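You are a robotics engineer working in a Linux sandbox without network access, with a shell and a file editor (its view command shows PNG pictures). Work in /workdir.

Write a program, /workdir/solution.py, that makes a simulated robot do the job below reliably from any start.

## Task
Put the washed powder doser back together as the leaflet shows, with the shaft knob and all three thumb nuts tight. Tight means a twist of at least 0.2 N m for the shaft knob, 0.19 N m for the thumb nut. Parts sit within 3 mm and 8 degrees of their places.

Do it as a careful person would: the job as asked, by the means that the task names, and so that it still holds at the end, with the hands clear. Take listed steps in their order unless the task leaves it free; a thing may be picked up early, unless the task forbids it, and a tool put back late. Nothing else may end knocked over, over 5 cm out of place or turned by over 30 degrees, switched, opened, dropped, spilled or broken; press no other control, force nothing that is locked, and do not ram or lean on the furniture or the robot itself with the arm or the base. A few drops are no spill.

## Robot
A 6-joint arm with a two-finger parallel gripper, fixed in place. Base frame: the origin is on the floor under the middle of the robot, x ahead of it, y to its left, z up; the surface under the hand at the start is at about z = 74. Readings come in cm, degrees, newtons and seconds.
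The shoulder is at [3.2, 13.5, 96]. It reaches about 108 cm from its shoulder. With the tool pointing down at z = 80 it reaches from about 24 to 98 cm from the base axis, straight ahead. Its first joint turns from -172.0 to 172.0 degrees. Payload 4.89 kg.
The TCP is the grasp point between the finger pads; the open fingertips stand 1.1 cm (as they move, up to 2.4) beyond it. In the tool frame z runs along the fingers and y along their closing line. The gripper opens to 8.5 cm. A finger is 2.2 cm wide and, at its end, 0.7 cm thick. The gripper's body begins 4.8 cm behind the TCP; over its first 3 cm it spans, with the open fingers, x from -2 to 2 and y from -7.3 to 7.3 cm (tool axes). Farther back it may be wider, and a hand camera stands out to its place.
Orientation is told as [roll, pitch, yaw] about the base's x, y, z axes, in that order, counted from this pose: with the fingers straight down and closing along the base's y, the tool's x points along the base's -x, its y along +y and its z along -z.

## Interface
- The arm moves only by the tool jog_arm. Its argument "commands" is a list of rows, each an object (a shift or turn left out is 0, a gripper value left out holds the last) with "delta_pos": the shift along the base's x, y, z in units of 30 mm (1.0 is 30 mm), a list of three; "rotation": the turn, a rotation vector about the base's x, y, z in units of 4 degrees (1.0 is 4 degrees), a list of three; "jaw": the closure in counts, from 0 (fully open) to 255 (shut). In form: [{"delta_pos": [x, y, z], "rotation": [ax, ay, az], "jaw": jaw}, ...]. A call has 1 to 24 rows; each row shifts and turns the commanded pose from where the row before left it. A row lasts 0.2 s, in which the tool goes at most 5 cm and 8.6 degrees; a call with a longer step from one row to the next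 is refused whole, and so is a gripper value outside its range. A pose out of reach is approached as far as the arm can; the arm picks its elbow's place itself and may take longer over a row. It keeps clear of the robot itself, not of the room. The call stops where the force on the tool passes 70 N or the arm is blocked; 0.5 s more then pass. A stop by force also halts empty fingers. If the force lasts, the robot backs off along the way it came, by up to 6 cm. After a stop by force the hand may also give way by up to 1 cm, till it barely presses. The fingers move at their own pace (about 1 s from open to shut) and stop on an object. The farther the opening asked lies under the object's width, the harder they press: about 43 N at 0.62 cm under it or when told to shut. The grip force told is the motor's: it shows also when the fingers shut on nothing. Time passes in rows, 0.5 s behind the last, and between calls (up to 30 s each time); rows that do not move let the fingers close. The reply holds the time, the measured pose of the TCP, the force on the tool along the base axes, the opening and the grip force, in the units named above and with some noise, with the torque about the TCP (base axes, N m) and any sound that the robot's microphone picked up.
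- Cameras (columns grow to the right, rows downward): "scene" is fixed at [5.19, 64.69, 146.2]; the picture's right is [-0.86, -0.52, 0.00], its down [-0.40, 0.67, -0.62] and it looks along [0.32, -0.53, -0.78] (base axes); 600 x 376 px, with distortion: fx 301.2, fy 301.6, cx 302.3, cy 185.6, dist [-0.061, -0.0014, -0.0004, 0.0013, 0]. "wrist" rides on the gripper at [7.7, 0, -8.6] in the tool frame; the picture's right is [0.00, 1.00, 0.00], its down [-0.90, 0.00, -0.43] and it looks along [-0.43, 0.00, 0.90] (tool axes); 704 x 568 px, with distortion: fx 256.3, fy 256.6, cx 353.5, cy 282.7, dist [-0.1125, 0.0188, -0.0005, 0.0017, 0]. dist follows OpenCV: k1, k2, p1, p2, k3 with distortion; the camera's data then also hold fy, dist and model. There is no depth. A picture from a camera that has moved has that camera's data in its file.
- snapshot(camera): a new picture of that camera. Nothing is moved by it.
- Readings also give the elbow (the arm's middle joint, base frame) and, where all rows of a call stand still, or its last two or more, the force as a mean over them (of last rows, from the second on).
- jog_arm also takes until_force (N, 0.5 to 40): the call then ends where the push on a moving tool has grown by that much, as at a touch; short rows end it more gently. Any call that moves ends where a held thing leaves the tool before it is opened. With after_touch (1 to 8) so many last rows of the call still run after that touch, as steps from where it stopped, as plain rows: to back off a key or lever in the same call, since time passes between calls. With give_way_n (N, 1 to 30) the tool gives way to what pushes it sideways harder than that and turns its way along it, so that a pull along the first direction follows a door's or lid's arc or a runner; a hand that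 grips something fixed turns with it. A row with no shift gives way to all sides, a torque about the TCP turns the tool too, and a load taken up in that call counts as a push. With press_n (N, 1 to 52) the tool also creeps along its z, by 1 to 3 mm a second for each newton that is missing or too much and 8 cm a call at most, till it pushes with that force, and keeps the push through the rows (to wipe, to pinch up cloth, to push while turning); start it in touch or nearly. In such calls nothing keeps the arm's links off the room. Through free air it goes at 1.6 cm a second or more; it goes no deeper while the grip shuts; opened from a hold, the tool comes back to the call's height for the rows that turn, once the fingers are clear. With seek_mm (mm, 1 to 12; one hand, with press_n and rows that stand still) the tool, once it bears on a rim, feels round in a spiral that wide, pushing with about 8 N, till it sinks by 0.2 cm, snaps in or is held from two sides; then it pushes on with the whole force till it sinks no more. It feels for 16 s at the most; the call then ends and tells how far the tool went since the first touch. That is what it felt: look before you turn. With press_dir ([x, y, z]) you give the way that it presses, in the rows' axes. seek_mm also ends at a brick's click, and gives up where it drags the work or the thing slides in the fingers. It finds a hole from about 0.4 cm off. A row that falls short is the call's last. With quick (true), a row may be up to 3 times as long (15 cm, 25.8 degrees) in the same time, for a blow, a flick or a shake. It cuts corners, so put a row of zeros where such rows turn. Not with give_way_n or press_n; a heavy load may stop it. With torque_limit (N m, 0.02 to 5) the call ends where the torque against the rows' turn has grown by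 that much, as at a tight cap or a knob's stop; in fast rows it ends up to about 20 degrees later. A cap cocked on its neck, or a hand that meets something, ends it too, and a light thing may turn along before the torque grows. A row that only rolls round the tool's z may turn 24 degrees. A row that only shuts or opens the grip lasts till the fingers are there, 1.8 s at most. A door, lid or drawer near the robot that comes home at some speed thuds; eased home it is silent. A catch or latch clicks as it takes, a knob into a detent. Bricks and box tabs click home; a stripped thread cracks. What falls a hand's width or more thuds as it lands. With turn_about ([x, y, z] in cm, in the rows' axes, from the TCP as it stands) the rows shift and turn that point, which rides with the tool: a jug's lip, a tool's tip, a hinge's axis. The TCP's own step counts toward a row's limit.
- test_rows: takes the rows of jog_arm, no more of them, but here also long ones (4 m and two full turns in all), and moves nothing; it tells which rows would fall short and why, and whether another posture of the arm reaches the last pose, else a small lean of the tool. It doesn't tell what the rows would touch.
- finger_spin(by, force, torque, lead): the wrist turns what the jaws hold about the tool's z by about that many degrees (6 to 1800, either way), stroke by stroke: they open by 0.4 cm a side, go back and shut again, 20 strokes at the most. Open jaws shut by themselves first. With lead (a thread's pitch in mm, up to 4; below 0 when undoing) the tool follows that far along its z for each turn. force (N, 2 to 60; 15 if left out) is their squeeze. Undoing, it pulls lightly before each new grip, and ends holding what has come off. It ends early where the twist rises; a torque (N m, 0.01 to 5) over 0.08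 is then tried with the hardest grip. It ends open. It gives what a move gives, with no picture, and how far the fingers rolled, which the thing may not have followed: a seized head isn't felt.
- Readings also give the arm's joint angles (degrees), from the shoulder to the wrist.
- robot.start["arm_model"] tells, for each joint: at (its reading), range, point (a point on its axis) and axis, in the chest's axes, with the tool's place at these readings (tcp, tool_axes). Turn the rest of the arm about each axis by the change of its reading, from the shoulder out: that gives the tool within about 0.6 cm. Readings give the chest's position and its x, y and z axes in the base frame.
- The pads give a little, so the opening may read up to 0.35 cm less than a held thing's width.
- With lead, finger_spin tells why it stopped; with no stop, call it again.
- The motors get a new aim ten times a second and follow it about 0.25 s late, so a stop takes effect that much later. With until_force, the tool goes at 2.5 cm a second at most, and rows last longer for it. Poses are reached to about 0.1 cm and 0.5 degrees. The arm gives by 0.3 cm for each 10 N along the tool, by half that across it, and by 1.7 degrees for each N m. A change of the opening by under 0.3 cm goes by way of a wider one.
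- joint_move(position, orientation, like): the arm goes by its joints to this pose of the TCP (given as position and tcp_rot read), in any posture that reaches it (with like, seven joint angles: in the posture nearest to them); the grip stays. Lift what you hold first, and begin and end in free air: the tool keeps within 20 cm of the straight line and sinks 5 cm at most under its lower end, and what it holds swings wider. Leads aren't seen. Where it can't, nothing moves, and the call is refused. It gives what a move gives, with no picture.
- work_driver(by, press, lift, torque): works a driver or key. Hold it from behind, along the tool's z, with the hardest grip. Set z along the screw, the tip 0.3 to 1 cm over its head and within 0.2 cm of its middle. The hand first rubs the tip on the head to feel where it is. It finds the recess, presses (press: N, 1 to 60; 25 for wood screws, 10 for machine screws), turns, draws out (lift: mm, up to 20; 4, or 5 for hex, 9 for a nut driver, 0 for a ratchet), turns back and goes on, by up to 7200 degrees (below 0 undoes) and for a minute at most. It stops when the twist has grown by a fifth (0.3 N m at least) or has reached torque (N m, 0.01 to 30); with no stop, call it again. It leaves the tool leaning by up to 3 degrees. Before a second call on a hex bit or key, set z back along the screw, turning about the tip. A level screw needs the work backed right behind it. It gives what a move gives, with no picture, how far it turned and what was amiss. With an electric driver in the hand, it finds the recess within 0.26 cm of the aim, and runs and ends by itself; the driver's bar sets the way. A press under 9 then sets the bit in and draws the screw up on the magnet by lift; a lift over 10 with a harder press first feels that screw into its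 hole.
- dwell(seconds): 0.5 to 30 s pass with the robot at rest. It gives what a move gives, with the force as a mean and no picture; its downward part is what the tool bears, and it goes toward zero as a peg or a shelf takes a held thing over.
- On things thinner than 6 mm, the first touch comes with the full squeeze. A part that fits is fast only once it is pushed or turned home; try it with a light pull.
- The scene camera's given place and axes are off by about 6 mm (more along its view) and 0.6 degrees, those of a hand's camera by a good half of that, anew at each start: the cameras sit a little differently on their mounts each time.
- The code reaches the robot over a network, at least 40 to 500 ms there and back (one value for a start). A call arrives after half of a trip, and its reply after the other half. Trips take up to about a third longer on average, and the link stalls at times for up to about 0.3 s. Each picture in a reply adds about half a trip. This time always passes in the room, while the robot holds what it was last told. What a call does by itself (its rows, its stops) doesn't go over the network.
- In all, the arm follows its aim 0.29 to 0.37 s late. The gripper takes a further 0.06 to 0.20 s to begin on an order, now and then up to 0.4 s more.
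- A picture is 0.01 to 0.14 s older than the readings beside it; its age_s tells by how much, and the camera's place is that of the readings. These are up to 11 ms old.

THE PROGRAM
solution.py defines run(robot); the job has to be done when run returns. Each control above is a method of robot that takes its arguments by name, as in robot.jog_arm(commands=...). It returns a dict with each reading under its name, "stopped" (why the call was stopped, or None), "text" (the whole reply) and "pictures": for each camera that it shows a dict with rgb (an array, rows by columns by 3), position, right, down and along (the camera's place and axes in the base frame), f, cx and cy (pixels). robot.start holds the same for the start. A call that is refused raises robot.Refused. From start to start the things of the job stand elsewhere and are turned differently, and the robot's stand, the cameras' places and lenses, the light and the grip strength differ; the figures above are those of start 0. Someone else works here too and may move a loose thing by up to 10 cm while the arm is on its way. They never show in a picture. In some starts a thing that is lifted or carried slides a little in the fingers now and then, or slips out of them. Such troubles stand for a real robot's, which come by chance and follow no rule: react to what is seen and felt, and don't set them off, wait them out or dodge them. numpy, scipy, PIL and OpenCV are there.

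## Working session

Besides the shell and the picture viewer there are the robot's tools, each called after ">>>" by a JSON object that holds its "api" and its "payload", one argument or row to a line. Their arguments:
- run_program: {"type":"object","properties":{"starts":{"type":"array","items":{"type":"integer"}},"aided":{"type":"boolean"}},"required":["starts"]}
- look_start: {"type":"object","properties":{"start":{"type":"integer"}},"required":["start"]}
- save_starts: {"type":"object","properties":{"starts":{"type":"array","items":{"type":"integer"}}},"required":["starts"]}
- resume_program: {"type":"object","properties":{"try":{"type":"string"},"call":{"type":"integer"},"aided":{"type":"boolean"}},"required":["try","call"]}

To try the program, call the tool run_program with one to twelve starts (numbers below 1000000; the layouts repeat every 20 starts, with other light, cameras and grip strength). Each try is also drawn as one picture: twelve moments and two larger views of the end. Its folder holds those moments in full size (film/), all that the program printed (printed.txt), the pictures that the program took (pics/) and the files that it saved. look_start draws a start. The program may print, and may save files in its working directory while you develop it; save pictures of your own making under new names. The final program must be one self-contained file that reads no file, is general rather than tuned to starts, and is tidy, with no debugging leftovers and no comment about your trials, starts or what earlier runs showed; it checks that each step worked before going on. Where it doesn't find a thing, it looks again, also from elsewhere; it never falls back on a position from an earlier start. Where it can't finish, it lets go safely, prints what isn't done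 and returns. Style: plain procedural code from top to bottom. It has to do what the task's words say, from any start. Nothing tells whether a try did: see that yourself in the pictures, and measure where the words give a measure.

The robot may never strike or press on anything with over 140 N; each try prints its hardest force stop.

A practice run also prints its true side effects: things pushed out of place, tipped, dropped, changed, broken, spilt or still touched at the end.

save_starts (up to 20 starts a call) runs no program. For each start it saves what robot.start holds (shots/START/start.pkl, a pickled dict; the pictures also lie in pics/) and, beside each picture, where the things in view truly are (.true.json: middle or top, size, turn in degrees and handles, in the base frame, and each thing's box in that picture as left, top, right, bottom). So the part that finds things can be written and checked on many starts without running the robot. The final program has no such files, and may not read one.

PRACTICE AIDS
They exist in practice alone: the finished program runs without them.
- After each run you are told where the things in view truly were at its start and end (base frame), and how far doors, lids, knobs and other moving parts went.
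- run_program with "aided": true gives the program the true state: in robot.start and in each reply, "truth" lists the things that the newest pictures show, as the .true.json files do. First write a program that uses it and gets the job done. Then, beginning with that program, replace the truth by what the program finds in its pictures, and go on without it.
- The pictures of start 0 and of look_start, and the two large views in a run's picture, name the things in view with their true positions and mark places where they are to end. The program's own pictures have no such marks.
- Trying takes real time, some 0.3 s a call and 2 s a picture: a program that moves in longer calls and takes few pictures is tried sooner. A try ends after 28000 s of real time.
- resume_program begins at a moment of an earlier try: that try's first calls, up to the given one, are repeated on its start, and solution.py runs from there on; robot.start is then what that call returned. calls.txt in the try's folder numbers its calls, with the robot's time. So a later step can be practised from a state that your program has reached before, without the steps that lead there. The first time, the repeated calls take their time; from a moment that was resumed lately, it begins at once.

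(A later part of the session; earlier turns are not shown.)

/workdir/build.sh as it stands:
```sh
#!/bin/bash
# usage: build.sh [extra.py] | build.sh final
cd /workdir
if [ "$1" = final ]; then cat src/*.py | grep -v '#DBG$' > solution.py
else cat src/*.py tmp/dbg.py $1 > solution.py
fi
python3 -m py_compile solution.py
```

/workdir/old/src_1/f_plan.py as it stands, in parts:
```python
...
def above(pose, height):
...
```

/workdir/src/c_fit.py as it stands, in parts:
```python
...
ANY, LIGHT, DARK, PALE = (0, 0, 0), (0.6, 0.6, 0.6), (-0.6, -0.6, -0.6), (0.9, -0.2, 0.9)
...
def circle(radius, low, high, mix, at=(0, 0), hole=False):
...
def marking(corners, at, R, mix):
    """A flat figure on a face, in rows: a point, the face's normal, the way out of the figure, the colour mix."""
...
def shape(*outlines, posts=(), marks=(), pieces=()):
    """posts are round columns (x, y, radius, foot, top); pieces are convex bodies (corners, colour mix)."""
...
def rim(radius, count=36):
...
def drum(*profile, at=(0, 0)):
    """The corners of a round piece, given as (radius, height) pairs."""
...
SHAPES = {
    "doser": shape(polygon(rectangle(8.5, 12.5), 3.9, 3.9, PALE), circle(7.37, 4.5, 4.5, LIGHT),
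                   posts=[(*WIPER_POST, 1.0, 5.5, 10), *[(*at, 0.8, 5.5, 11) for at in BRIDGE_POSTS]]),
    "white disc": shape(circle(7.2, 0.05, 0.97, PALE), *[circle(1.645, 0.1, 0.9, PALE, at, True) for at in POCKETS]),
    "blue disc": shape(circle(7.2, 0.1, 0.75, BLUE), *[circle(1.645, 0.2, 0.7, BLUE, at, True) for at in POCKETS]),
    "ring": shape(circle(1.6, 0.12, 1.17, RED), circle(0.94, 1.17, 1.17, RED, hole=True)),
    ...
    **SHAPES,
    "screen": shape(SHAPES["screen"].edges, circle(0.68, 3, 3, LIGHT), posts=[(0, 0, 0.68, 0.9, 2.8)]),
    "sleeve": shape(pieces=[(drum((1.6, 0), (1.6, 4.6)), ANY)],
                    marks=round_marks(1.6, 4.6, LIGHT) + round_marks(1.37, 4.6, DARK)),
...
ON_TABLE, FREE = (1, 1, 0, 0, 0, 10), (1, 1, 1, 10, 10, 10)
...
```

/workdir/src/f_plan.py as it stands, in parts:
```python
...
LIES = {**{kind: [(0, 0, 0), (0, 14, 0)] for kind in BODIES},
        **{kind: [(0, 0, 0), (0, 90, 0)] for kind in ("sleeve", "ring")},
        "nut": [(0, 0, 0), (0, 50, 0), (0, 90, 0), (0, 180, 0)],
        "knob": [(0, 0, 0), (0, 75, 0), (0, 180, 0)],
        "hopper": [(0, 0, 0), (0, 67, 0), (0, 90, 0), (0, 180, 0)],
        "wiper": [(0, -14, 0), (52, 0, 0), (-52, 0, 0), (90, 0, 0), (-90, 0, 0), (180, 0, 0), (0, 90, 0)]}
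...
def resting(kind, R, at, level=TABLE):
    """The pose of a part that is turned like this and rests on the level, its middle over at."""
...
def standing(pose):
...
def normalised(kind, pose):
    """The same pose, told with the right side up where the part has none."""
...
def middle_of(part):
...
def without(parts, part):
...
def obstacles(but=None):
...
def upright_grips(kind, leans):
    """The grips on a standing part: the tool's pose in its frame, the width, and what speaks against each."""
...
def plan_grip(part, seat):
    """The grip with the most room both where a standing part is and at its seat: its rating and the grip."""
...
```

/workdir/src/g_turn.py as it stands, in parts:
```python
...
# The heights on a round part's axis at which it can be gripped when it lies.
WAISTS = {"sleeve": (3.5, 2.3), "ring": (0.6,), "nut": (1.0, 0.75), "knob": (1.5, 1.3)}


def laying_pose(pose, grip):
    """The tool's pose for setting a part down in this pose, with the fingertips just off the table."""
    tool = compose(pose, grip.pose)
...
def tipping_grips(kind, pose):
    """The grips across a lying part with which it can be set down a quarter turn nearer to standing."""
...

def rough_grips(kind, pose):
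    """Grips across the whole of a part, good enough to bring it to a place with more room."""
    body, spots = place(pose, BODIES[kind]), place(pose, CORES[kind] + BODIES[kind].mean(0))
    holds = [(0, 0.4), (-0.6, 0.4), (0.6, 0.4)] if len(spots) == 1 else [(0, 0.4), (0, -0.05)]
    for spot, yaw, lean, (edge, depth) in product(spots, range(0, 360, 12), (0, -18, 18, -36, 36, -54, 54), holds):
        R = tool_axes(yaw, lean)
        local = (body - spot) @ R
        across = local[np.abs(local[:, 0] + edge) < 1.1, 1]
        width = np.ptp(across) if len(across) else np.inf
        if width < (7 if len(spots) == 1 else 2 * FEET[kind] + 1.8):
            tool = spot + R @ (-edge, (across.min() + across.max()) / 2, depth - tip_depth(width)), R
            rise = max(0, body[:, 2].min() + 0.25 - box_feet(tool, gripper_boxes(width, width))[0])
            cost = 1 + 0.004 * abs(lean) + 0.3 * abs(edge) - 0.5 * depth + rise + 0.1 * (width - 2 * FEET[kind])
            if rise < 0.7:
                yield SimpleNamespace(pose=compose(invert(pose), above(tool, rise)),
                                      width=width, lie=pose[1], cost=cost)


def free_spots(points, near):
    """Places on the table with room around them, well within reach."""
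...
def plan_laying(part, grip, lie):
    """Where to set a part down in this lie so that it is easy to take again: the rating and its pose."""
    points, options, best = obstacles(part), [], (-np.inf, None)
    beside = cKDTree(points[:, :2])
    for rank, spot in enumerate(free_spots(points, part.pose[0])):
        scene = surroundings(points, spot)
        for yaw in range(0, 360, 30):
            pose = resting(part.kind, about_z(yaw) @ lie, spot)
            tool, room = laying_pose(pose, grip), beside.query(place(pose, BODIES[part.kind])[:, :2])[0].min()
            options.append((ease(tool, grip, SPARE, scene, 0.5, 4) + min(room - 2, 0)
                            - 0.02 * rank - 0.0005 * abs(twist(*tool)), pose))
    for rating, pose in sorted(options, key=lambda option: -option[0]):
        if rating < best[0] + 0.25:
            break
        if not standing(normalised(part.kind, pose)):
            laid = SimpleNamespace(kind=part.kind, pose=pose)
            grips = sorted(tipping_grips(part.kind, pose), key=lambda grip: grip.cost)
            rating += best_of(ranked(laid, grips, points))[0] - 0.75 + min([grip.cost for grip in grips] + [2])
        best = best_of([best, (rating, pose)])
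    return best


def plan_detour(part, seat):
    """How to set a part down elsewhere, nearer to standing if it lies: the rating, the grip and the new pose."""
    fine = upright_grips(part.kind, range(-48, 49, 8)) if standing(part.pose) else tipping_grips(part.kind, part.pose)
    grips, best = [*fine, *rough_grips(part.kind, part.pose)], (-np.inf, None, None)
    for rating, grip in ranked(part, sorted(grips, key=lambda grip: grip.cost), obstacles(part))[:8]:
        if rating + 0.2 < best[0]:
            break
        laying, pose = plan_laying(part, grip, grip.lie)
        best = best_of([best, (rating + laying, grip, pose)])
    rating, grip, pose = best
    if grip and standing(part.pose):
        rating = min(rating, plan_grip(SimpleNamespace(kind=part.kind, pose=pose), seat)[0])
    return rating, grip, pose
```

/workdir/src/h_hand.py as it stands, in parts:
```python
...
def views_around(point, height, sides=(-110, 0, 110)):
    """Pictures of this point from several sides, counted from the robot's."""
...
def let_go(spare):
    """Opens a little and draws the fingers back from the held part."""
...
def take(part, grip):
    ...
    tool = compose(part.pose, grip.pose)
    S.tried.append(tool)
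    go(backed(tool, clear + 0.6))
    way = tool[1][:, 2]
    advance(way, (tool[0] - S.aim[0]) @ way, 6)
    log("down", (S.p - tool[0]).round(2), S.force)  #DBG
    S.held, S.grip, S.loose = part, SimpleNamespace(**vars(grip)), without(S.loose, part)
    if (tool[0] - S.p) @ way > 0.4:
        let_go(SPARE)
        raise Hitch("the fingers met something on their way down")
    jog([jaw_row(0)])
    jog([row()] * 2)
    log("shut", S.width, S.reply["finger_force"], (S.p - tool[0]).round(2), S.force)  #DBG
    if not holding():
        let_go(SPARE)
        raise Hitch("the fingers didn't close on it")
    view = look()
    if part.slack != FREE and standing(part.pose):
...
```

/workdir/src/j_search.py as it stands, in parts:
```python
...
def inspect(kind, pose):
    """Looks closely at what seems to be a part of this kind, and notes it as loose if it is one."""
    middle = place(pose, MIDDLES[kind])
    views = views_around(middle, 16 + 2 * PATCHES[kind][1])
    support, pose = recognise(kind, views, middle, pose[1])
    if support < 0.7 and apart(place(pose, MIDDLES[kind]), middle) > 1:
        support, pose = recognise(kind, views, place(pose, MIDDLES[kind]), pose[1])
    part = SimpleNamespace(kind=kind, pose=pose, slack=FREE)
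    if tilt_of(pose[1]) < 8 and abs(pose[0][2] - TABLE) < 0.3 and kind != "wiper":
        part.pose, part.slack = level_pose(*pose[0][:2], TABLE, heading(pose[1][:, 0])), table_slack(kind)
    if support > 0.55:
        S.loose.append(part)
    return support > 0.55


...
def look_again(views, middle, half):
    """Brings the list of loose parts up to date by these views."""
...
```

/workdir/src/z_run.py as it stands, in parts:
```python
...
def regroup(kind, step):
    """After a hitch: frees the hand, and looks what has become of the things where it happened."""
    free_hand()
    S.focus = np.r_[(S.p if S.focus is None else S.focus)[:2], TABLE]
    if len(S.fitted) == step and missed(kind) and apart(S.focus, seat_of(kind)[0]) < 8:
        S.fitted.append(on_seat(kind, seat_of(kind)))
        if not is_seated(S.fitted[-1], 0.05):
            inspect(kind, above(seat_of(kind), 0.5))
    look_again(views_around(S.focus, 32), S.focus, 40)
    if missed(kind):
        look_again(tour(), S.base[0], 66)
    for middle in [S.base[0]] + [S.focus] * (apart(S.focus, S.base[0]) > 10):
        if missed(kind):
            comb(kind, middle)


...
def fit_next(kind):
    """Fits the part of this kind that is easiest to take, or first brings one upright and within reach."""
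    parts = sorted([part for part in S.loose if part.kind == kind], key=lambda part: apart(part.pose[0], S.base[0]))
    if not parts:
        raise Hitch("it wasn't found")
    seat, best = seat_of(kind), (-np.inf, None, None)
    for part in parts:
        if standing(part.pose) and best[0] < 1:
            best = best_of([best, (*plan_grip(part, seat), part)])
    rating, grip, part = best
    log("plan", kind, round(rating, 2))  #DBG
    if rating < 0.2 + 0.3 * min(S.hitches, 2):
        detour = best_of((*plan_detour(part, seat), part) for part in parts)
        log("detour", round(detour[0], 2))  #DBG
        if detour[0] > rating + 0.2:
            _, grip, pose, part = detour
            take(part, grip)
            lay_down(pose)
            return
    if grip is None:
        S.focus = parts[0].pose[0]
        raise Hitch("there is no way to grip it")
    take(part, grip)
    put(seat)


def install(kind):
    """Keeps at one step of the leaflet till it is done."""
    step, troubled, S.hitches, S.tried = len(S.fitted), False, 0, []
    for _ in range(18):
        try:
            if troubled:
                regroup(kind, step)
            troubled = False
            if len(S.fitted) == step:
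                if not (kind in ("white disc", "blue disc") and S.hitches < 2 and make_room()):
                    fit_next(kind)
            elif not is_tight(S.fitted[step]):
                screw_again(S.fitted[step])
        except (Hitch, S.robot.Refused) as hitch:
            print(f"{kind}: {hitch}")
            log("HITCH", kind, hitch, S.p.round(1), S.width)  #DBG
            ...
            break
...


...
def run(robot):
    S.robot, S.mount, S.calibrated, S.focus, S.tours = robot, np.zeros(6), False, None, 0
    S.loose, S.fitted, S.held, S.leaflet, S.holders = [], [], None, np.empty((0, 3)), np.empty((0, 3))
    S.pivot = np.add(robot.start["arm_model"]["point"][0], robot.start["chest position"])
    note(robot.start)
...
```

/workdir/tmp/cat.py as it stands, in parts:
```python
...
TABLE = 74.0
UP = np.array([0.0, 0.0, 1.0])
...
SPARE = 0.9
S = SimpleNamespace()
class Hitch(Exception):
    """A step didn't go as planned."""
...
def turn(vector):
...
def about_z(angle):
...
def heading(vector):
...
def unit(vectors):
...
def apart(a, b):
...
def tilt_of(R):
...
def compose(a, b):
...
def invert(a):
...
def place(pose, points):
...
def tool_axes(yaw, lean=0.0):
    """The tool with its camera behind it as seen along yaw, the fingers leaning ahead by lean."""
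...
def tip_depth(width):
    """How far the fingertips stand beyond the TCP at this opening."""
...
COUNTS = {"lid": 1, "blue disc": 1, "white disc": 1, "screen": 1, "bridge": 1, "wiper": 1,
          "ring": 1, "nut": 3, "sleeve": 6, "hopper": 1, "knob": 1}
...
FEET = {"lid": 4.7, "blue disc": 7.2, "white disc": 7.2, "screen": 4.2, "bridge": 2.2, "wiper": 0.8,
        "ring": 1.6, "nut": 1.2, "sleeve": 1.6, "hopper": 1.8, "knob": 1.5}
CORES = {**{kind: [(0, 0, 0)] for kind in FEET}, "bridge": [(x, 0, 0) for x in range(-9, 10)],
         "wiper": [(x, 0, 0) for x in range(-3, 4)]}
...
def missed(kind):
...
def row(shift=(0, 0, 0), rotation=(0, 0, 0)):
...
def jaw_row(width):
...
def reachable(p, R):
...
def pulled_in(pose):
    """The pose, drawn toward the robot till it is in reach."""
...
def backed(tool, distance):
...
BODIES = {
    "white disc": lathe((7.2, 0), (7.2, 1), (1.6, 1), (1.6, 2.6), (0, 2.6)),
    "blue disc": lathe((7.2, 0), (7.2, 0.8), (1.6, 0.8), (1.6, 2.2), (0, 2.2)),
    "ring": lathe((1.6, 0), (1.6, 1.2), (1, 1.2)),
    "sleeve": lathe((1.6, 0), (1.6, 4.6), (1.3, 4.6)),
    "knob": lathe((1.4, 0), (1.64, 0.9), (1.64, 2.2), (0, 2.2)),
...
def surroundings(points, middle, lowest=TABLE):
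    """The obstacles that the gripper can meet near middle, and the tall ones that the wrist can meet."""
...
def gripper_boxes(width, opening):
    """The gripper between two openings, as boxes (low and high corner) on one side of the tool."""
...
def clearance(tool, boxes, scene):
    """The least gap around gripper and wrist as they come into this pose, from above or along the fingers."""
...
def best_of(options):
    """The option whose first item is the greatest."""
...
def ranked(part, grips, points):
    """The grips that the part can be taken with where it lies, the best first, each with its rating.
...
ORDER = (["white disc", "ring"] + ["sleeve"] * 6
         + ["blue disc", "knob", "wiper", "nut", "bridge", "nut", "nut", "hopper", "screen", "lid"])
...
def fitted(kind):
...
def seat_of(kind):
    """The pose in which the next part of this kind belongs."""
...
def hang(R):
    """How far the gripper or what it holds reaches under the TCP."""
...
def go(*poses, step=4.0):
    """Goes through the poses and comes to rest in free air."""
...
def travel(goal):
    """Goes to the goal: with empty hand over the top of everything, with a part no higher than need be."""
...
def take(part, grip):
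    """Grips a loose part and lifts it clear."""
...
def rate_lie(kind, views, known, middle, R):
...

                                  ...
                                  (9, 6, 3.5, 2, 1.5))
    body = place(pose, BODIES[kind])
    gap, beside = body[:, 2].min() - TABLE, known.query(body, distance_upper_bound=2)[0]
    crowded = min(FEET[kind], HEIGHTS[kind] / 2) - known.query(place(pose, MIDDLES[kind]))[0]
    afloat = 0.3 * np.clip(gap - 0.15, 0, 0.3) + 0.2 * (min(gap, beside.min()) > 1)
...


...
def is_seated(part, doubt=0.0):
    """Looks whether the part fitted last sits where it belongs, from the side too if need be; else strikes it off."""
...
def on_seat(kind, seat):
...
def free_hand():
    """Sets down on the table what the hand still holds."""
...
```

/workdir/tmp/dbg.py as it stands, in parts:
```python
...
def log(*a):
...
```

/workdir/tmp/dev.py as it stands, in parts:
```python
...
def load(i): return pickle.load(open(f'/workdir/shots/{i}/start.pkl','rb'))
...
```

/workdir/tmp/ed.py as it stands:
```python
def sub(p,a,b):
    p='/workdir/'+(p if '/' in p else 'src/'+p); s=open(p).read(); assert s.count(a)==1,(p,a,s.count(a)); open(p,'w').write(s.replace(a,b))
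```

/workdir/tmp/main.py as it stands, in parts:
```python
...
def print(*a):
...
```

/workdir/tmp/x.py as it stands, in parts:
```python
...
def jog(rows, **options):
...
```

View /workdir/tmp/v.png

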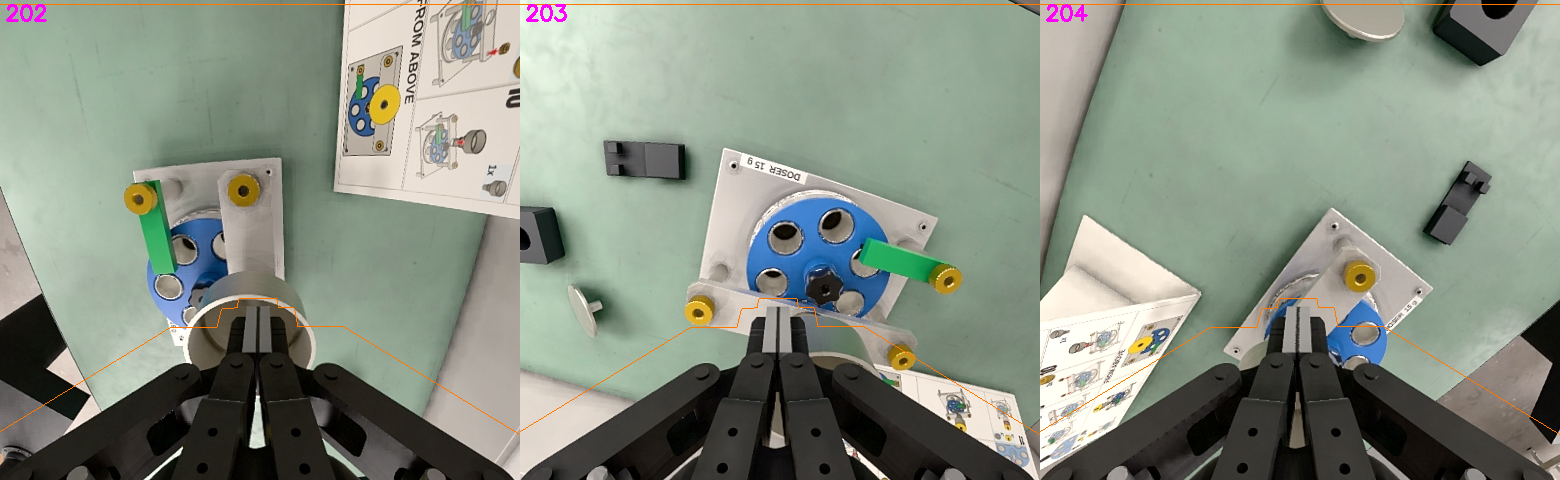

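```bash
cd /workdir; cat tmp/x_drop.py; python3 - <<'E'
exec(open('/workdir/tmp/ed.py').read())
sub('c_fit.py','''    "screen": shape(SHAPES["screen"].edges, circle(0.68, 3, 3, LIGHT), posts=[(0, 0, 0.68, 0.9, 2.8)]),
''','''    "screen": shape(pieces=[(drum((4.2, 0), (4.2, 0.5)), PALE), (drum((0.68, 0.5), (0.68, 3)), PALE)],
                    marks=[marking(rim(0.68, 24), 3 * UP, np.eye(3), LIGHT)]),
''')
sub('f_plan.py','''        "nut": [(0, 0, 0), (0, 50, 0)''','''        **{kind: [(0, 0, 0), (0, 14, 0), (0, 147, 0)] for kind in ("screen", "lid")},
        "nut": [(0, 0, 0), (0, 50, 0)''')
sub('g_turn.py','''"knob": (1.5, 1.3)}
''','''"knob": (1.5, 1.3)}

# How thick the flat parts are at their edge.
EDGES = {"white disc": 1.0, "blue disc": 0.8, "screen": 0.5, "lid": 1.0}
''')
sub('g_turn.py','''def rough_grips(kind, pose):''','''def edge_grips(kind, pose):
    """The grips on the raised edge of a flat part, with which it is set down aslant and the right side up."""
    width, downhill = EDGES[kind], heading(-pose[1][2])
    for swing, side in product((0, -15, 15, -30, 30, -45, 45), (1, -1)):
        fingers = about_z(downhill + swing)[:, 0]
        R = np.c_[np.cross(side * UP, fingers), side * UP, fingers]
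        yield SimpleNamespace(pose=(width / 2 * UP - (FEET[kind] - 1.7 + tip_depth(width)) * fingers, R),
                              width=width, lie=turn(29 * np.cross(UP, fingers)), cost=0.004 * abs(swing))


def righting_grips(kind, pose):
    return list((edge_grips if kind in EDGES else tipping_grips)(kind, pose))


def rough_grips(kind, pose):''')
sub('g_turn.py','sorted(tipping_grips(part.kind, pose), key','sorted(righting_grips(part.kind, pose), key')
sub('g_turn.py','''    fine = upright_grips(part.kind, range(-48, 49, 8)) if standing(part.pose) else tipping_grips(part.kind, part.pose)
    grips, best = [*fine, *rough_grips(part.kind, part.pose)], (-np.inf, None, None)
''','''    kind, best = part.kind, (-np.inf, None, None)
    grips = [*(upright_grips(kind, range(-48, 49, 8)) if standing(part.pose) else righting_grips(kind, part.pose)),
             *rough_grips(kind, part.pose)]
''')
sub('g_turn.py','''    if grip and standing(part.pose):
        rating = min(rating, plan_grip(SimpleNamespace(kind=part.kind, pose=pose), seat)[0])''','''    if grip and standing(part.pose):
        rating = min(rating, plan_grip(SimpleNamespace(kind=kind, pose=pose), seat)[0])''')
# doubts
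sub('h_hand.py','''        let_go(SPARE)
        raise Hitch("the fingers didn't close on it")''','''        S.phantoms.append(middle_of(part))
        let_go(SPARE)
        raise Hitch("the fingers didn't close on it")''')
sub('j_search.py','''    """Looks closely at what seems to be a part of this kind, and notes it as loose if it is one."""''','''    """Looks closely at what seems to be a part of this kind, and notes it as loose if it is one.

    It takes better signs where a part seemed to be before and couldn't be gripped.
    """''')
sub('j_search.py','''    if support > 0.55:
        S.loose.append(part)
    return support > 0.55
''','''    found = support > 0.55 + 0.12 * sum(apart(middle_of(part), point) < 2 for point in S.phantoms)
    if found:
        S.loose.append(part)
    return found
''')
sub('z_run.py','''    if not parts:
        raise Hitch("it wasn't found")''','''    if not parts:
        S.phantoms = []
        raise Hitch("it wasn't found")''')
sub('z_run.py','''        S.focus = parts[0].pose[0]
''','''        S.focus, S.loose = middle_of(parts[0]), without(S.loose, parts[0])
        S.phantoms.append(S.focus)
''')
sub('z_run.py','''S.hitches, S.tried = len(S.fitted), False, 0, []''','''S.hitches, S.tried, S.phantoms = len(S.fitted), False, 0, [], []''')
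sub('z_run.py','''    S.loose, S.fitted, S.held, S.leaflet, S.holders = [], [], None, np.empty((0, 3)), np.empty((0, 3))
''','''    S.loose, S.fitted, S.phantoms, S.held = [], [], [], None
    S.leaflet, S.holders = np.empty((0, 3)), np.empty((0, 3))
''')
sub('z_run.py','''    if len(S.fitted) == step and missed(kind) and apart(S.focus, seat_of(kind)[0]) < 8:
        S.fitted.append(on_seat(kind, seat_of(kind)))
        if not is_seated(S.fitted[-1], 0.05):
            inspect(kind, above(seat_of(kind), 0.5))
    look_again(views_around(S.focus, 32), S.focus, 40)
    if missed(kind):''','''    near_seat = len(S.fitted) == step and apart(S.focus, seat_of(kind)[0]) < 8
    if near_seat and missed(kind):
        S.fitted.append(on_seat(kind, seat_of(kind)))
        is_seated(S.fitted[-1], 0.05)
    look_again(views_around(S.focus, 32), S.focus, 40)
    if near_seat and missed(kind) and len(S.fitted) == step:
        inspect(kind, above(seat_of(kind), 0.5))
    if missed(kind):''')
E
echo 'S.phantoms=[]' >> tmp/dev.py
cat >> tmp/dev.py <<'E'
def load_state(run,call):
    fs=sorted(glob.glob(f'/workdir/runs/{run}/state_*.pkl'),key=lambda f:int(f.split('_')[-1][:-4]))
    f=[f for f in fs if int(f.split('_')[-1][:-4])<=call][-1]; vars(S).update(pickle.load(open(f,'rb')))
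E
python3 tmp/t73.py
cat > tmp/t74.py <<'E'
exec(open('/workdir/tmp/dev.py').read())
# every lie of every kind on the open table has a plan
load_state('021_start5',45); S.held=None; S.tried=[]
loose=list(S.loose); S.fitted=[]
seats={}
for kind in ORDER:
    seats.setdefault(kind,seat_of(kind)); S.fitted.append(on_seat(kind,seat_of(kind)))
S.fitted=[]
spot=free_spots(obstacles(),S.base[0])[0]; print(spot)
for kind in COUNTS:
    for lie in LIES[kind]:
        out=[]
        for yaw in (10,100,190,280):
            part=SimpleNamespace(kind=kind,pose=normalised(kind,resting(kind,about_z(yaw)@turn(lie),spot)),slack=FREE)
            if standing(part.pose): continue
            S.loose=loose+[part]
            r,g,p=plan_detour(part,seats[kind]); out.append(f"{r:.2f}->{tilt_of(normalised(kind,p)[1]):.0f}" if g else 'NONE')
        if out: print(kind,lie,out,flush=True)
E
time python3 tmp/t74.py
```

```text
NAMES={'white dosing disc':'white disc','blue dosing disc':'blue disc','dosing sleeve':'sleeve','spacer ring':'ring','powder wiper':'wiper','hopper bridge':'bridge','steel hopper':'hopper','lump screen':'screen','hopper lid':'lid','shaft knob':'knob','thumb nut':'nut'}
def begin(robot):
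    S.robot, S.mount, S.calibrated, S.focus, S.tours = robot, np.zeros(6), False, None, 0
    S.loose, S.fitted, S.held, S.leaflet, S.holders = [], [], None, np.empty((0, 3)), np.empty((0, 3))
    S.hitches, S.tried = 0, []
    S.pivot = np.add(robot.start["arm_model"]["point"][0], robot.start["chest position"])
    note(robot.start); aim_anew(); survey(robot.start); checkpoint()
    return np.random.default_rng(int(abs(S.base[0][0] * 1000)))
def toss(kind, rng, near=22):
    parts = [p for p in S.loose if p.kind == kind and standing(p.pose) and not hasattr(p, "tossed")]
    if not parts: return None
    part = parts[rng.integers(len(parts))]
    rating, grip = best_of(ranked(part, upright_grips(kind, LEANS), obstacles(part)))
    if rating < 0.2: return None
    take(part, grip)
    z = TABLE + 14.7 + hang(S.R) + (8 if kind in ("screen", "lid") else 0)
    move((np.r_[S.aim[0][:2], z], S.aim[1]), step=2.5)
    rows = rows_between(S.aim, (np.r_[S.base[0][:2], z], about_z(rng.uniform(-60, 60)) @ tool_axes(heading(S.base[0] - S.pivot))), 2.5)
    k = int(rng.integers(0, max(1, min(3, int((apart(S.p, S.base[0]) - near) / 2.5)))))
    rows = rows[:k + 3]
    rows[k] = {**rows[k], "jaw": jaw_row(S.width + 1.5)["jaw"]}
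    jog(rows + [row()] * 5)
    S.held = None; S.focus = np.r_[S.p[:2], TABLE]
    log("TOSSED", kind, S.p.round(1))
    return part
def truth_near(kind, p):
    c = [t for t in TRUTH if NAMES.get(t["name"]) == kind]
    t = min(c, key=lambda t: apart(t["centre"], p)) if c else None
    return t and {k: t[k] for k in t if k in ("centre", "size", "tilt", "turn", "rpy", "turn_deg")}
def right(kind, before):
    """Stands the tossed part up again."""
    troubled, hitches = True, 0
    for _ in range(9):
        try:
            if troubled: regroup(kind, 99)
            troubled = False
            new = [p for p in S.loose if p.kind == kind and not any(p is q for q in before)]
            if not new:
                look_again(tour(), S.base[0], 66)
                new = [p for p in S.loose if p.kind == kind and not any(p is q for q in before)]
            if not new: log("RESULT", kind, "lost"); return
            part = new[0]
            log("NOW", kind, middle_of(part).round(2), "tilt", round(tilt_of(part.pose[1])), truth_near(kind, middle_of(part)))
            if standing(part.pose):
                log("RESULT", kind, "standing", hitches); return
            checkpoint()
            rating, grip, pose = plan_detour(part, None)
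            log("detour", round(rating, 2))
            if grip is None: log("RESULT", kind, "no grip"); return
            take(part, grip); lay_down(pose)
        except (Hitch, S.robot.Refused) as hitch:
            log("HITCH", kind, hitch, S.p.round(1), S.width); hitches += 1; troubled = True
    log("RESULT", kind, "gave up")
def main(robot):
    rng = begin(robot)
    for kind in KINDS:
        try:
            before = list(S.loose)
            if toss(kind, rng) is None: continue
        except (Hitch, S.robot.Refused) as hitch:
            log("HITCH in toss", kind, hitch)
        right(kind, before)
    stand_clear()
MAIN[0] = main
recognise screen [ 62.8 -27.4  92.7] -> [ 62.5 -27.8  92.5] tilt 140 0.36
recognise screen [ 62.8 -27.4  92.7] -> [ 62.7 -27.4  88.6] tilt 173 0.53
recognise screen [ 48.5 -47.6  75.5] -> [ 48.5 -47.5  75.6] tilt 1 0.8
recognise screen [ 51.6 -56.6  75.5] -> [ 51.6 -56.6  75.6] tilt 146 0.87
[array([ 38. , -57.8,  75.5]), array([ 39.6, -52.6,  80. ]), array([ 42. , -34.6,  75.5]), array([ 51.2, -57.4,  75.5])] [ 51.647 -56.613  75.5  ]
[ 39. -66.  74.]
lid (0, 147, 0) ['1.22->29', '1.20->29', '1.23->29', 'NONE']
screen (0, 147, 0) ['1.23->29', '1.20->29', '1.23->29', '0.33->147']
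wiper (52, 0, 0) ['1.00->90', '0.33->52', '1.01->90', '1.01->90']
wiper (-52, 0, 0) ['1.01->90', '0.33->52', '1.02->90', '0.97->90']
wiper (90, 0, 0) ['0.97->90', '0.44->90', '0.98->90', '1.04->90']
wiper (-90, 0, 0) ['0.98->90', '1.02->90', '0.99->90', '1.03->90']
wiper (180, 0, 0) ['0.74->90', '0.34->180', '0.75->90', '0.81->90']
wiper (0, 90, 0) ['1.18->14', '1.23->14', '1.18->14', '0.28->90']
ring (0, 90, 0) ['0.57->90', '0.55->90', '0.57->90', '0.55->90']
nut (0, 50, 0) ['0.79->0', '0.84->0', '0.80->0', '0.81->0']
nut (0, 90, 0) ['0.69->0', '0.65->0', '0.68->0', '0.44->90']
nut (0, 180, 0) ['0.26->90', '0.26->90', '0.26->90', '0.26->90']
sleeve (0, 90, 0) ['1.04->0', '1.06->0', '1.04->0', '1.06->0']
hopper (0, 67, 0) ['1.21->0', '1.25->0', '1.21->0', '1.11->0']
hopper (0, 90, 0) ['1.22->0', '1.18->0', '1.22->0', 'NONE']
hopper (0, 180, 0) ['1.17->90', '1.17->90', '1.17->90', '1.17->90']
knob (0, 75, 0) ['1.01->0', '1.04->0', '1.01->0', '1.04->0']
knob (0, 180, 0) ['0.62->90', '0.62->90', '0.62->90', '0.62->90']
real	0m57.565s
user	0m57.242s
sys	0m0.488s
```

```bash
cd /workdir; python3 - <<'E'
exec(open('/workdir/tmp/ed.py').read())
sub('g_turn.py','''    kind, best = part.kind, (-np.inf, None, None)
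    grips = [*(upright_grips(kind, range(-48, 49, 8)) if standing(part.pose) else righting_grips(kind, part.pose)),
             *rough_grips(kind, part.pose)]
    for rating, grip in ranked(part, sorted(grips, key=lambda grip: grip.cost), obstacles(part))[:8]:
''','''    kind, best = part.kind, (-np.inf, None, None)
    fine = list(upright_grips(kind, range(-48, 49, 8))) if standing(part.pose) else righting_grips(kind, part.pose)
    grips = sorted([*fine, *rough_grips(kind, part.pose, least_cost(fine) + 1)], key=lambda grip: grip.cost)
    for rating, grip in ranked(part, grips, obstacles(part))[:8]:
''')
sub('g_turn.py','''def rough_grips(kind, pose):
    """Grips across the whole of a part, good enough to bring it to a place with more room."""''','''def least_cost(grips):
    return min([grip.cost for grip in grips] + [1])


def rough_grips(kind, pose, drawback):
    """Grips across the whole of a part, good enough to bring it to a place with more room."""''')
sub('g_turn.py','''            cost = 1 + 0.004 * abs(lean) + 0.3 * abs(edge) - 0.5 * depth + rise + 0.1 * (width - 2 * FEET[kind])
            if rise < 0.7:
                yield SimpleNamespace(pose=compose(invert(pose), above(tool, rise)),
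                                      width=width, lie=pose[1], cost=cost)''','''            cost = 0.004 * abs(lean) + 0.3 * abs(edge) - 0.5 * depth + rise + 0.1 * (width - 2 * FEET[kind])
            if rise < 0.7:
                yield SimpleNamespace(pose=compose(invert(pose), above(tool, rise)),
                                      width=width, lie=pose[1], cost=drawback + cost)''')
sub('g_turn.py','''- 0.75 + min([grip.cost for grip in grips] + [2])''','''- 0.75 + least_cost(grips)''')
E
time python3 tmp/t74.py
```

```text
[ 39. -66.  74.]
lid (0, 147, 0) ['1.22->29', '1.20->29', '1.23->29', 'NONE']
screen (0, 147, 0) ['1.23->29', '1.20->29', '1.23->29', '0.33->147']
wiper (52, 0, 0) ['1.00->90', '0.15->52', '1.01->90', '1.01->90']
wiper (-52, 0, 0) ['1.01->90', '0.15->52', '1.02->90', '0.97->90']
wiper (90, 0, 0) ['0.97->90', '0.26->90', '0.98->90', '1.04->90']
wiper (-90, 0, 0) ['0.98->90', '1.02->90', '0.99->90', '1.03->90']
wiper (180, 0, 0) ['0.74->90', '-0.04->180', '0.75->90', '0.81->90']
wiper (0, 90, 0) ['1.18->14', '1.23->14', '1.18->14', '0.28->90']
ring (0, 90, 0) ['0.46->0', '0.51->0', '0.46->0', '0.51->0']
nut (0, 50, 0) ['0.79->0', '0.84->0', '0.80->0', '0.81->0']
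nut (0, 90, 0) ['0.69->0', '0.65->0', '0.68->0', '-0.09->90']
nut (0, 180, 0) ['0.26->90', '0.26->90', '0.26->90', '0.26->90']
sleeve (0, 90, 0) ['1.04->0', '1.06->0', '1.04->0', '1.06->0']
hopper (0, 67, 0) ['1.21->0', '1.25->0', '1.21->0', '1.11->0']
hopper (0, 90, 0) ['1.22->0', '1.18->0', '1.22->0', 'NONE']
hopper (0, 180, 0) ['1.17->90', '1.17->90', '1.17->90', '1.17->90']
knob (0, 75, 0) ['1.01->0', '1.04->0', '1.01->0', '1.04->0']
knob (0, 180, 0) ['0.62->90', '0.62->90', '0.62->90', '0.62->90']
real	0m52.337s
user	0m52.135s
sys	0m0.388s
```

```bash
cd /workdir; python3 - <<'E'
exec(open('/workdir/tmp/ed.py').read())
sub('g_turn.py','''    body, spots = place(pose, BODIES[kind]), place(pose, CORES[kind] + BODIES[kind].mean(0))
''','''    body = place(pose, BODIES[kind])
    spots = place(pose, CORES[kind] + (1.3 * UP if kind == "hopper" else BODIES[kind].mean(0)))
''')
sub('g_turn.py','''"""Grips across the whole of a part, good enough to bring it to a place with more room."""''','''"""Grips across a part (the hopper's spout), good enough to bring it to a place with more room."""''')
sub('tmp/x_drop.py','S.hitches, S.tried = 0, []','S.hitches, S.tried, S.phantoms = 0, [], []')
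E
sed -i 's/^for kind in COUNTS:/for kind in sys.argv[1:] or COUNTS:/' tmp/t74.py; python3 tmp/t74.py hopper
cat > tmp/x_flip.py <<'E'
def toss(kind, rng):
    parts = [p for p in S.loose if p.kind == kind and standing(p.pose) and p.slack != FREE or p.kind==kind=="wiper"]
    if not parts: return None
    part = parts[rng.integers(len(parts))]
    rating, grip = best_of(ranked(part, upright_grips(kind, (0,)), obstacles(part)))
    if rating < 0.2: return None
    take(part, grip)
    spot = free_spots(obstacles(), S.base[0])[0]; pts = obstacles()
    lean = {"hopper": -75}.get(kind, -112)
    opts = []
    for yaw in range(0, 360, 30):
        tool = spot + (22 if kind!="hopper" else 13) * UP, tool_axes(yaw, lean)
        if reachable(*tool) and reachable(*above(tool, 12)):
            c = clearance(tool, gripper_boxes(0, 5), surroundings(pts, spot))
            if c > 1: opts.append((rng.random() + (kind=="hopper")*(-tool[1][:2,2]@unit(spot-S.pivot)[:2]), tool))
    _, tool = best_of(opts)
    if tool is None: S.focus=S.p; log("no flip pose"); free_hand(); return None
    travel(above(tool, 8)); 
    low = tool
    while clearance(above(low,-1), gripper_boxes(0, 5), surroundings(pts, spot)) > 1 and low[0][2]-hang(low[1])>TABLE+2: low = above(low,-1)
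    go(low)
    jog([jaw_row(S.width + 2.5)] + [row()] * 5)
    S.held = None; S.focus = np.r_[S.p[:2], TABLE]
    log("TOSSED", kind, S.p.round(1))
    go(pulled_in(backed(above(S.aim, 6),3)), pulled_in(above(S.aim, 18)))
    return part
E
(cat tmp/x_drop.py tmp/x_flip.py; echo 'KINDS=["lid","screen","nut","wiper","knob"]') > tmp/x.py; ./build.sh tmp/x.py
```

```text
[ 39. -66.  74.]
hopper (0, 67, 0) ['1.21->0', '1.25->0', '1.21->0', '1.11->0']
hopper (0, 90, 0) ['1.22->0', '1.18->0', '1.22->0', '0.23->90']
hopper (0, 180, 0) ['1.17->90', '1.17->90', '1.17->90', '1.17->90']
```

>>> {"api": "run_program", "payload": {
  "starts": [2,11,14],
  "aided": true
}}

```text
start 2: the program ran to its end; ended at 348 s after 128 calls; force stops 0; side effects: none; picture: runs/022_start2/film.png
truly, at the start (base frame, cm): white dosing disc middle [75.4, -0.8, 75.3], turned -142.0 degrees; blue dosing disc middle [42.9, -33.1, 75.1], turned -139.0 degrees; dosing sleeve middle [100.6, -13.9, 76.3], turned 123.0 degrees; dosing sleeve middle [93.8, -19.7, 76.3], turned 164.0 degrees; dosing sleeve middle [91.7, 8.7, 76.3], turned 71.0 degrees; dosing sleeve middle [86.1, 15.9, 76.3], turned 92.0 degrees; dosing sleeve middle [90.8, -12.9, 76.3], turned -132.0 degrees; dosing sleeve middle [84.9, 6.5, 76.3], turned 15.0 degrees; spacer ring middle [93.2, 20.8, 74.6], turned 87.0 degrees; powder wiper middle [51.5, -23.3, 75.1], turned 163.0 degrees; hopper bridge middle [64.1, -24.2, 74.5], turned -143.0 degrees; steel hopper middle [66.1, -57.3, 79.6], turned -114.0 degrees; lump screen middle [40.1, -65.2, 75.5], turned -129.0 degrees; hopper lid middle [31.0, -45.7, 75.5], turned -40.0 degrees; shaft knob middle [105.6, -1.3, 75.1], turned -47.0 degrees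; thumb nut middle [81.5, -19.4, 74.8], turned 65.0 degrees
truly, at the end (base frame, cm): white dosing disc middle [75.4, -0.8, 75.3], turned -142.0 degrees; blue dosing disc middle [42.9, -33.0, 75.1], turned -139.0 degrees; dosing sleeve middle [100.6, -13.9, 76.3], turned 123.0 degrees; dosing sleeve middle [93.8, -19.7, 76.3], turned 164.0 degrees; dosing sleeve middle [91.7, 8.7, 76.3], turned 71.0 degrees; dosing sleeve middle [86.1, 15.9, 76.3], turned 92.0 degrees; dosing sleeve middle [90.8, -12.9, 76.3], turned -132.0 degrees; dosing sleeve middle [84.9, 6.5, 76.3], turned 15.0 degrees; spacer ring middle [93.2, 20.8, 74.6], turned 87.0 degrees; powder wiper middle [42.1, -65.9, 75.1], turned 120.0 degrees; hopper bridge middle [64.1, -24.2, 74.5], turned -143.0 degrees; steel hopper middle [66.1, -57.3, 79.6], turned -114.0 degrees; lump screen middle [30.0, -57.0, 75.5], turned -129.0 degrees; hopper lid middle [45.2, -44.2, 75.5], turned 168.0 degrees; shaft knob middle [105.6, -1.3, 75.1], turned -47.0 degrees; thumb nut middle [81.5, -19.4, 74.8], turned 65.0 degrees

start 11: the program ran to its end; ended at 1279 s after 465 calls; force stops 0; side effects: none; picture: runs/022_start11/film.png
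truly, at the start (base frame, cm): white dosing disc middle [53.8, -2.9, 75.3], turned -132.0 degrees; blue dosing disc middle [21.3, -33.7, 75.1], turned -126.0 degrees; dosing sleeve middle [68.6, -9.5, 76.3], turned 170.0 degrees; dosing sleeve middle [41.5, 0.2, 76.3], turned -136.0 degrees; dosing sleeve middle [72.1, 13.3, 76.3], turned -93.0 degrees; dosing sleeve middle [75.5, -2.8, 76.3], turned 121.0 degrees; dosing sleeve middle [61.5, -15.6, 76.3], turned 156.0 degrees; dosing sleeve middle [73.4, -16.3, 76.3], turned 91.0 degrees; spacer ring middle [59.2, 7.7, 74.6], turned 108.0 degrees; powder wiper middle [35.6, -42.2, 75.6], turned 128.0 degrees; hopper bridge middle [32.0, -11.2, 74.5], turned 47.0 degrees; steel hopper middle [43.0, -52.2, 79.6], turned -19.0 degrees; lump screen middle [40.1, -24.1, 75.5], turned 84.0 degrees; hopper lid middle [9.8, -54.4, 75.5], turned -108.0 degrees; shaft knob middle [85.9, -3.7, 75.1], turned 28.0 degrees; thumb nut middle [66.1, 19.6, 74.8], turned -151.0 degrees
truly, at the end (base frame, cm): white dosing disc middle [53.8, -2.9, 75.3], turned -132.0 degrees; blue dosing disc middle [21.3, -33.7, 75.1], turned -126.0 degrees; dosing sleeve middle [68.6, -9.5, 76.3], turned 170.0 degrees; dosing sleeve middle [41.5, 0.2, 76.3], turned -136.0 degrees; dosing sleeve middle [72.1, 13.3, 76.3], turned -93.0 degrees; dosing sleeve middle [75.5, -2.8, 76.3], turned 121.0 degrees; dosing sleeve middle [61.5, -15.6, 76.3], turned 156.0 degrees; dosing sleeve middle [73.4, -16.3, 76.3], turned 91.0 degrees; spacer ring middle [59.2, 7.7, 74.6], turned 108.0 degrees; powder wiper middle [5.7, -69.1, 75.1], turned 164.0 degrees; hopper bridge middle [32.0, -11.2, 74.5], turned 47.0 degrees; steel hopper middle [43.0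, -52.2, 79.6], turned -19.0 degrees; lump screen middle [9.0, -51.0, 75.5], turned 55.0 degrees; hopper lid middle [1.5, -40.2, 75.5], turned -60.0 degrees; shaft knob middle [33.0, -50.9, 75.1], turned 113.0 degrees; thumb nut middle [66.1, 19.6, 74.8], turned -151.0 degrees

start 14: the program ran to its end; ended at 512 s after 212 calls; force stops 0; side effects: none; picture: runs/022_start14/film.png
truly, at the start (base frame, cm): white dosing disc middle [51.4, -24.7, 75.3], turned -42.0 degrees; blue dosing disc middle [34.7, -35.5, 75.1], turned -166.0 degrees; dosing sleeve middle [67.4, -18.7, 76.3], turned -159.0 degrees; dosing sleeve middle [72.7, -8.8, 76.3], turned 122.0 degrees; dosing sleeve middle [59.2, -11.5, 76.3], turned -19.0 degrees; dosing sleeve middle [85.0, 3.5, 76.3], turned -108.0 degrees; dosing sleeve middle [73.0, -29.0, 76.3], turned -41.0 degrees; dosing sleeve middle [54.7, -6.2, 76.3], turned -76.0 degrees; spacer ring middle [75.6, 11.2, 74.6], turned -70.0 degrees; powder wiper middle [25.3, -73.2, 75.1], turned 130.0 degrees; hopper bridge middle [61.6, -59.6, 74.5], turned 167.0 degrees; steel hopper middle [36.8, -63.7, 80.2], turned -126.0 degrees; lump screen middle [14.3, -61.7, 75.5], turned 153.0 degrees; hopper lid middle [23.0, -50.1, 75.5], turned -25.0 degrees; shaft knob middle [66.5, -4.2, 75.1], turned -44.0 degrees; thumb nut middle [78.9, -4.4, 74.8], turned -31.0 degrees
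truly, at the end (base frame, cm): white dosing disc middle [51.4, -24.7, 75.3], turned -42.0 degrees; blue dosing disc middle [35.1, -34.8, 75.1], turned -166.0 degrees; dosing sleeve middle [67.4, -18.7, 76.3], turned -159.0 degrees; dosing sleeve middle [72.7, -8.8, 76.3], turned 122.0 degrees; dosing sleeve middle [59.2, -11.5, 76.3], turned -19.0 degrees; dosing sleeve middle [85.0, 3.5, 76.3], turned -108.0 degrees; dosing sleeve middle [73.0, -29.0, 76.3], turned -41.0 degrees; dosing sleeve middle [54.7, -6.2, 76.3], turned -76.0 degrees; spacer ring middle [75.6, 11.2, 74.6], turned -70.0 degrees; powder wiper middle [24.2, -71.8, 75.1], turned 14.0 degrees; hopper bridge middle [61.6, -59.6, 74.5], turned 167.0 degrees; steel hopper middle [36.8, -63.7, 80.2], turned -126.0 degrees; lump screen middle [12.0, -60.0, 75.5], turned 153.0 degrees; hopper lid middle [30.7, -39.2, 76.4], turned -11.0 degrees; shaft knob middle [77.9, -18.0, 75.1], turned -60.0 degrees; thumb nut middle [78.9, -4.4, 74.8], turned -31.0 degrees
```

```bash
cd /workdir; for s in 2 11 14; do echo == $s; grep -E "TOSSED|NOW|RESULT|HITCH|laid|EXC|detour|no flip|shut" runs/022_start$s/log.txt | cut -c1-170; done
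```

```text
== 2
[38 t104 p16] shut 2.13 42.5 [ 0.11  0.03 -0.02] [-0.2 -0.4  0.5]
[44 t119 p17] TOSSED lid [ 30. -51.  92.]
[59 t159 p23] NOW lid [ 45.17 -44.17  75.62] tilt 180 {'centre': [45.2, -44.2, 75.5], 'size': [9.4, 9.4, 3.1], 'tilt': 180}
[59 t159 p23] detour -inf
[59 t159 p23] RESULT lid no grip
[68 t179 p25] shut 1.34 43.3 [ 0.18 -0.07  0.18] [-0.3  0.1  0.5]
[71 t187 p26] HITCH in toss screen the move ended early (out of reach)
[74 t198 p26] laid screen [ 30. -57.  74.] tilt 0 [-0.01 -0.06  0.  ] 1.34
[89 t241 p32] NOW screen [ 29.96 -57.03  75.5 ] tilt 0 {'centre': [30.0, -57.0, 75.5], 'size': [8.4, 8.4, 3.0], 'tilt': 0}
[89 t241 p32] RESULT screen standing 0
[103 t271 p36] shut 2.2 42.6 [-0.08  0.08  0.07] [0.2 0.9 0. ]
[107 t280 p37] HITCH in toss wiper the move ended early (out of reach)
[111 t294 p37] laid wiper [ 41.9 -65.9  75.1] tilt 14 [ 0.14 -0.06  0.04] 2.2
[126 t343 p43] NOW wiper [ 42.06 -65.92  75.07] tilt 13 {'centre': [42.1, -65.9, 75.1], 'size': [8.7, 2.2, 2.4], 'tilt': 13}
[126 t343 p43] RESULT wiper standing 0
== 11
[39 t104 p16] shut 2.19 21.4 [-0.01  0.03 -0.08] [-0.7 -0.4  0.7]
[45 t119 p17] TOSSED lid [  9.  -50.9  92.2]
[46 t122 p17] HITCH in toss lid the move ended early (out of reach)
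[56 t151 p20] HITCH lid the move ended early (out of reach) [  4.  -43.5  91.9] 4.67
[65 t176 p23] HITCH lid the move ended early (out of reach) [  4.  -43.4  92. ] 4.67
[74 t200 p26] HITCH lid the move ended early (out of reach) [  4.1 -43.6  92. ] 4.67
[83 t224 p29] HITCH lid the move ended early (out of reach) [  4.  -43.5  91.9] 4.67
[92 t248 p32] HITCH lid the move ended early (out of reach) [  4.2 -43.4  91.9] 4.67
[101 t272 p35] HITCH lid the move ended early (out of reach) [  4.1 -43.4  92.1] 4.67
[110 t297 p38] HITCH lid the move ended early (out of reach) [  3.9 -43.5  91.8] 4.67
[119 t321 p41] HITCH lid the move ended early (out of reach) [  4.1 -43.5  92. ] 4.67
[128 t346 p44] HITCH lid the move ended early (out of reach) [  4.1 -43.4  91.8] 4.67
[128 t346 p44] RESULT lid gave up
[137 t362 p46] shut 1.38 20.3 [-0.08  0.02  0.01] [0.5 0.5 0.7]
[141 t373 p47] HITCH in toss screen the move ended early (out of reach)
[145 t385 p47] laid screen [  9. -51.  74.] tilt 0 [0.   0.01 0.05] 1.38
[162 t439 p53] HITCH screen the move ended early (out of reach) [  4.  -43.5  92.3] 2.18
[171 t464 p56] HITCH screen the move ended early (out of reach) [  4.2 -43.5  92.1] 2.18
[180 t488 p59] HITCH screen the move ended early (out of reach) [  4.  -43.6  92.1] 2.18
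[189 t512 p62] HITCH screen the move ended early (out of reach) [  4.1 -43.4  92.1] 2.18
[198 t537 p65] HITCH screen the move ended early (out of reach) [  4.1 -43.4  92.3] 2.18
[207 t562 p68] HITCH screen the move ended early (out of reach) [  4.  -43.4  91.8] 2.18
[216 t586 p71] HITCH screen the move ended early (out of reach) [  4.1 -43.4  92.1] 2.18
[225 t612 p74] HITCH screen the move ended early (out of reach) [  4.2 -43.4  92.1] 2.18
[234 t636 p77] HITCH screen the move ended early (out of reach) [  4.1 -43.4  92. ] 2.18
[234 t636 p77] RESULT screen gave up
[244 t657 p79] shut 2.45 21.1 [-0.01  0.03  0.  ] [0.9 0.1 0.2]
[247 t664 p80] HITCH in toss nut the move ended early (stopped in row 11: the held thing left the tool; the commanded pose is now the measured one)
[261 t706 p86] NOW nut [64.15 12.45 74.8 ] tilt 0 {'centre': [66.1, 19.6, 74.8], 'size': [2.5, 2.4, 1.6], 'tilt': 0}
[261 t706 p86] RESULT nut standing 0
[276 t744 p90] shut 2.18 20.6 [ 0.08 -0.01 -0.06] [ 0.   0.1 -0.6]
[282 t760 p91] TOSSED wiper [ 24.  -71.9  92.1]
[292 t790 p94] HITCH wiper the move ended early (out of reach) [  4.8 -43.1  91.6] 4.63
[301 t816 p97] HITCH wiper the move ended early (out of reach) [  4.7 -42.9  91.4] 4.63
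[310 t841 p100] HITCH wiper the move ended early (out of reach) [  4.9 -42.9  91.4] 4.63
[319 t867 p103] HITCH wiper the move ended early (out of reach) [  4.8 -43.   91.6] 4.63
[328 t894 p106] HITCH wiper the move ended early (out of reach) [  4.9 -42.9  91.5] 4.63
[337 t919 p109] HITCH wiper the move ended early (out of reach) [  4.6 -43.   91.4] 4.63
[346 t945 p112] HITCH wiper the move ended early (out of reach) [  4.9 -43.   91.4] 4.63
[355 t971 p115] HITCH wiper the move ended early (out of reach) [  4.6 -43.   91.4] 4.63
[364 t996 p118] HITCH wiper the move ended early (out of reach) [  4.8 -43.   91.4] 4.63
[364 t996 p118] RESULT wiper gave up
[374 t1019 p120] shut 3.33 20.4 [-0.07  0.02  0.01] [-0.3  0.3  0.7]
[381 t1040 p121] TOSSED knob [ 23.9 -72.1  91.8]
[391 t1070 p124] HITCH knob the move ended early (out of reach) [  4.6 -43.1  91.4] 5.83
[400 t1096 p127] HITCH knob the move ended early (out of reach) [  4.7 -43.2  91.6] 5.83
[409 t1122 p130] HITCH knob the move ended early (out of reach) [  4.8 -42.9  91.6] 5.83
[418 t1148 p133] HITCH knob the move ended early (out of reach) [  4.6 -43.1  91.5] 5.83
[427 t1173 p136] HITCH knob the move ended early (out of reach) [  4.8 -43.   91.5] 5.83
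[436 t1199 p139] HITCH knob the move ended early (out of reach) [  4.8 -43.1  91.6] 5.83
[445 t1225 p142] HITCH knob the move ended early (out of reach) [  4.6 -43.1  91.4] 5.83
[454 t1251 p145] HITCH knob the move ended early (out of reach) [  4.7 -42.9  91.3] 5.83
[463 t1276 p148] HITCH knob the move ended early (out of reach) [  4.8 -43.   91.6] 5.83
[463 t1276 p148] RESULT knob gave up
== 14
[39 t91 p16] shut 2.19 38.5 [-0.08  0.06 -0.  ] [ 0.8 -0.2  0.2]
[44 t103 p17] TOSSED lid [ 24.  -50.9  92.1]
[66 t160 p26] NOW lid [ 31.03 -38.92  77.71] tilt 18 {'centre': [30.7, -39.2, 76.4], 'size': [9.4, 9.4, 3.1], 'tilt': 161}
[66 t160 p26] RESULT lid standing 0
[75 t177 p28] shut 1.42 38.5 [ 0.01 -0.01 -0.18] [-0.8  0.2  0.3]
[78 t183 p29] HITCH in toss screen the move ended early (out of reach)
[81 t191 p29] laid screen [ 12. -60.  74.] tilt 0 [0.02 0.04 0.01] 1.42
[96 t229 p35] NOW screen [ 12.01 -60.02  75.5 ] tilt 0 {'centre': [12.0, -60.0, 75.5], 'size': [8.4, 8.4, 3.0], 'tilt': 0}
[96 t229 p35] RESULT screen standing 0
[111 t256 p39] shut 2.19 38.6 [-0.09 -0.08 -0.04] [-0.1 -0.3  0.7]
[117 t270 p40] TOSSED wiper [ 23.7 -72.   92.1]
[132 t314 p46] NOW wiper [ 13.41 -71.42  75.35] tilt 179 {'centre': [13.4, -71.3, 75.2], 'size': [8.7, 2.2, 2.4], 'tilt': 180}
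[132 t314 p46] detour 0.76
[147 t349 p50] shut 2.2 38.7 [-0.09 -0.09  0.05] [-0.1  0.5 -0.1]
[151 t360 p51] laid wiper [ 23.7 -71.7  78.4] tilt 90 [-0.04 -0.07 -0.03] 2.2
[160 t380 p54] NOW wiper [ 23.58 -71.93  78.42] tilt 90 {'centre': [23.6, -71.9, 78.3], 'size': [8.7, 2.2, 2.4], 'tilt': 90}
[160 t380 p54] detour 0.78
[175 t418 p58] shut 2.2 38.6 [0.09 0.03 0.04] [-0.1  0.2 -0.2]
[179 t429 p59] laid wiper [ 24.1 -72.   75.1] tilt 14 [0.09 0.12 0.09] 2.2
[187 t448 p62] NOW wiper [ 24.18 -71.83  75.07] tilt 13 {'centre': [24.2, -71.8, 75.1], 'size': [8.7, 2.2, 2.4], 'tilt': 13}
[187 t448 p62] RESULT wiper standing 0
[197 t472 p64] shut 3.31 38.9 [-0.02  0.03 -0.  ] [-0.4  0.1  0.1]
[199 t474 p65] no flip pose
[202 t483 p65] laid knob [ 78. -18.  74.] tilt 0 [-0.09  0.04 -0.02] 3.31
```

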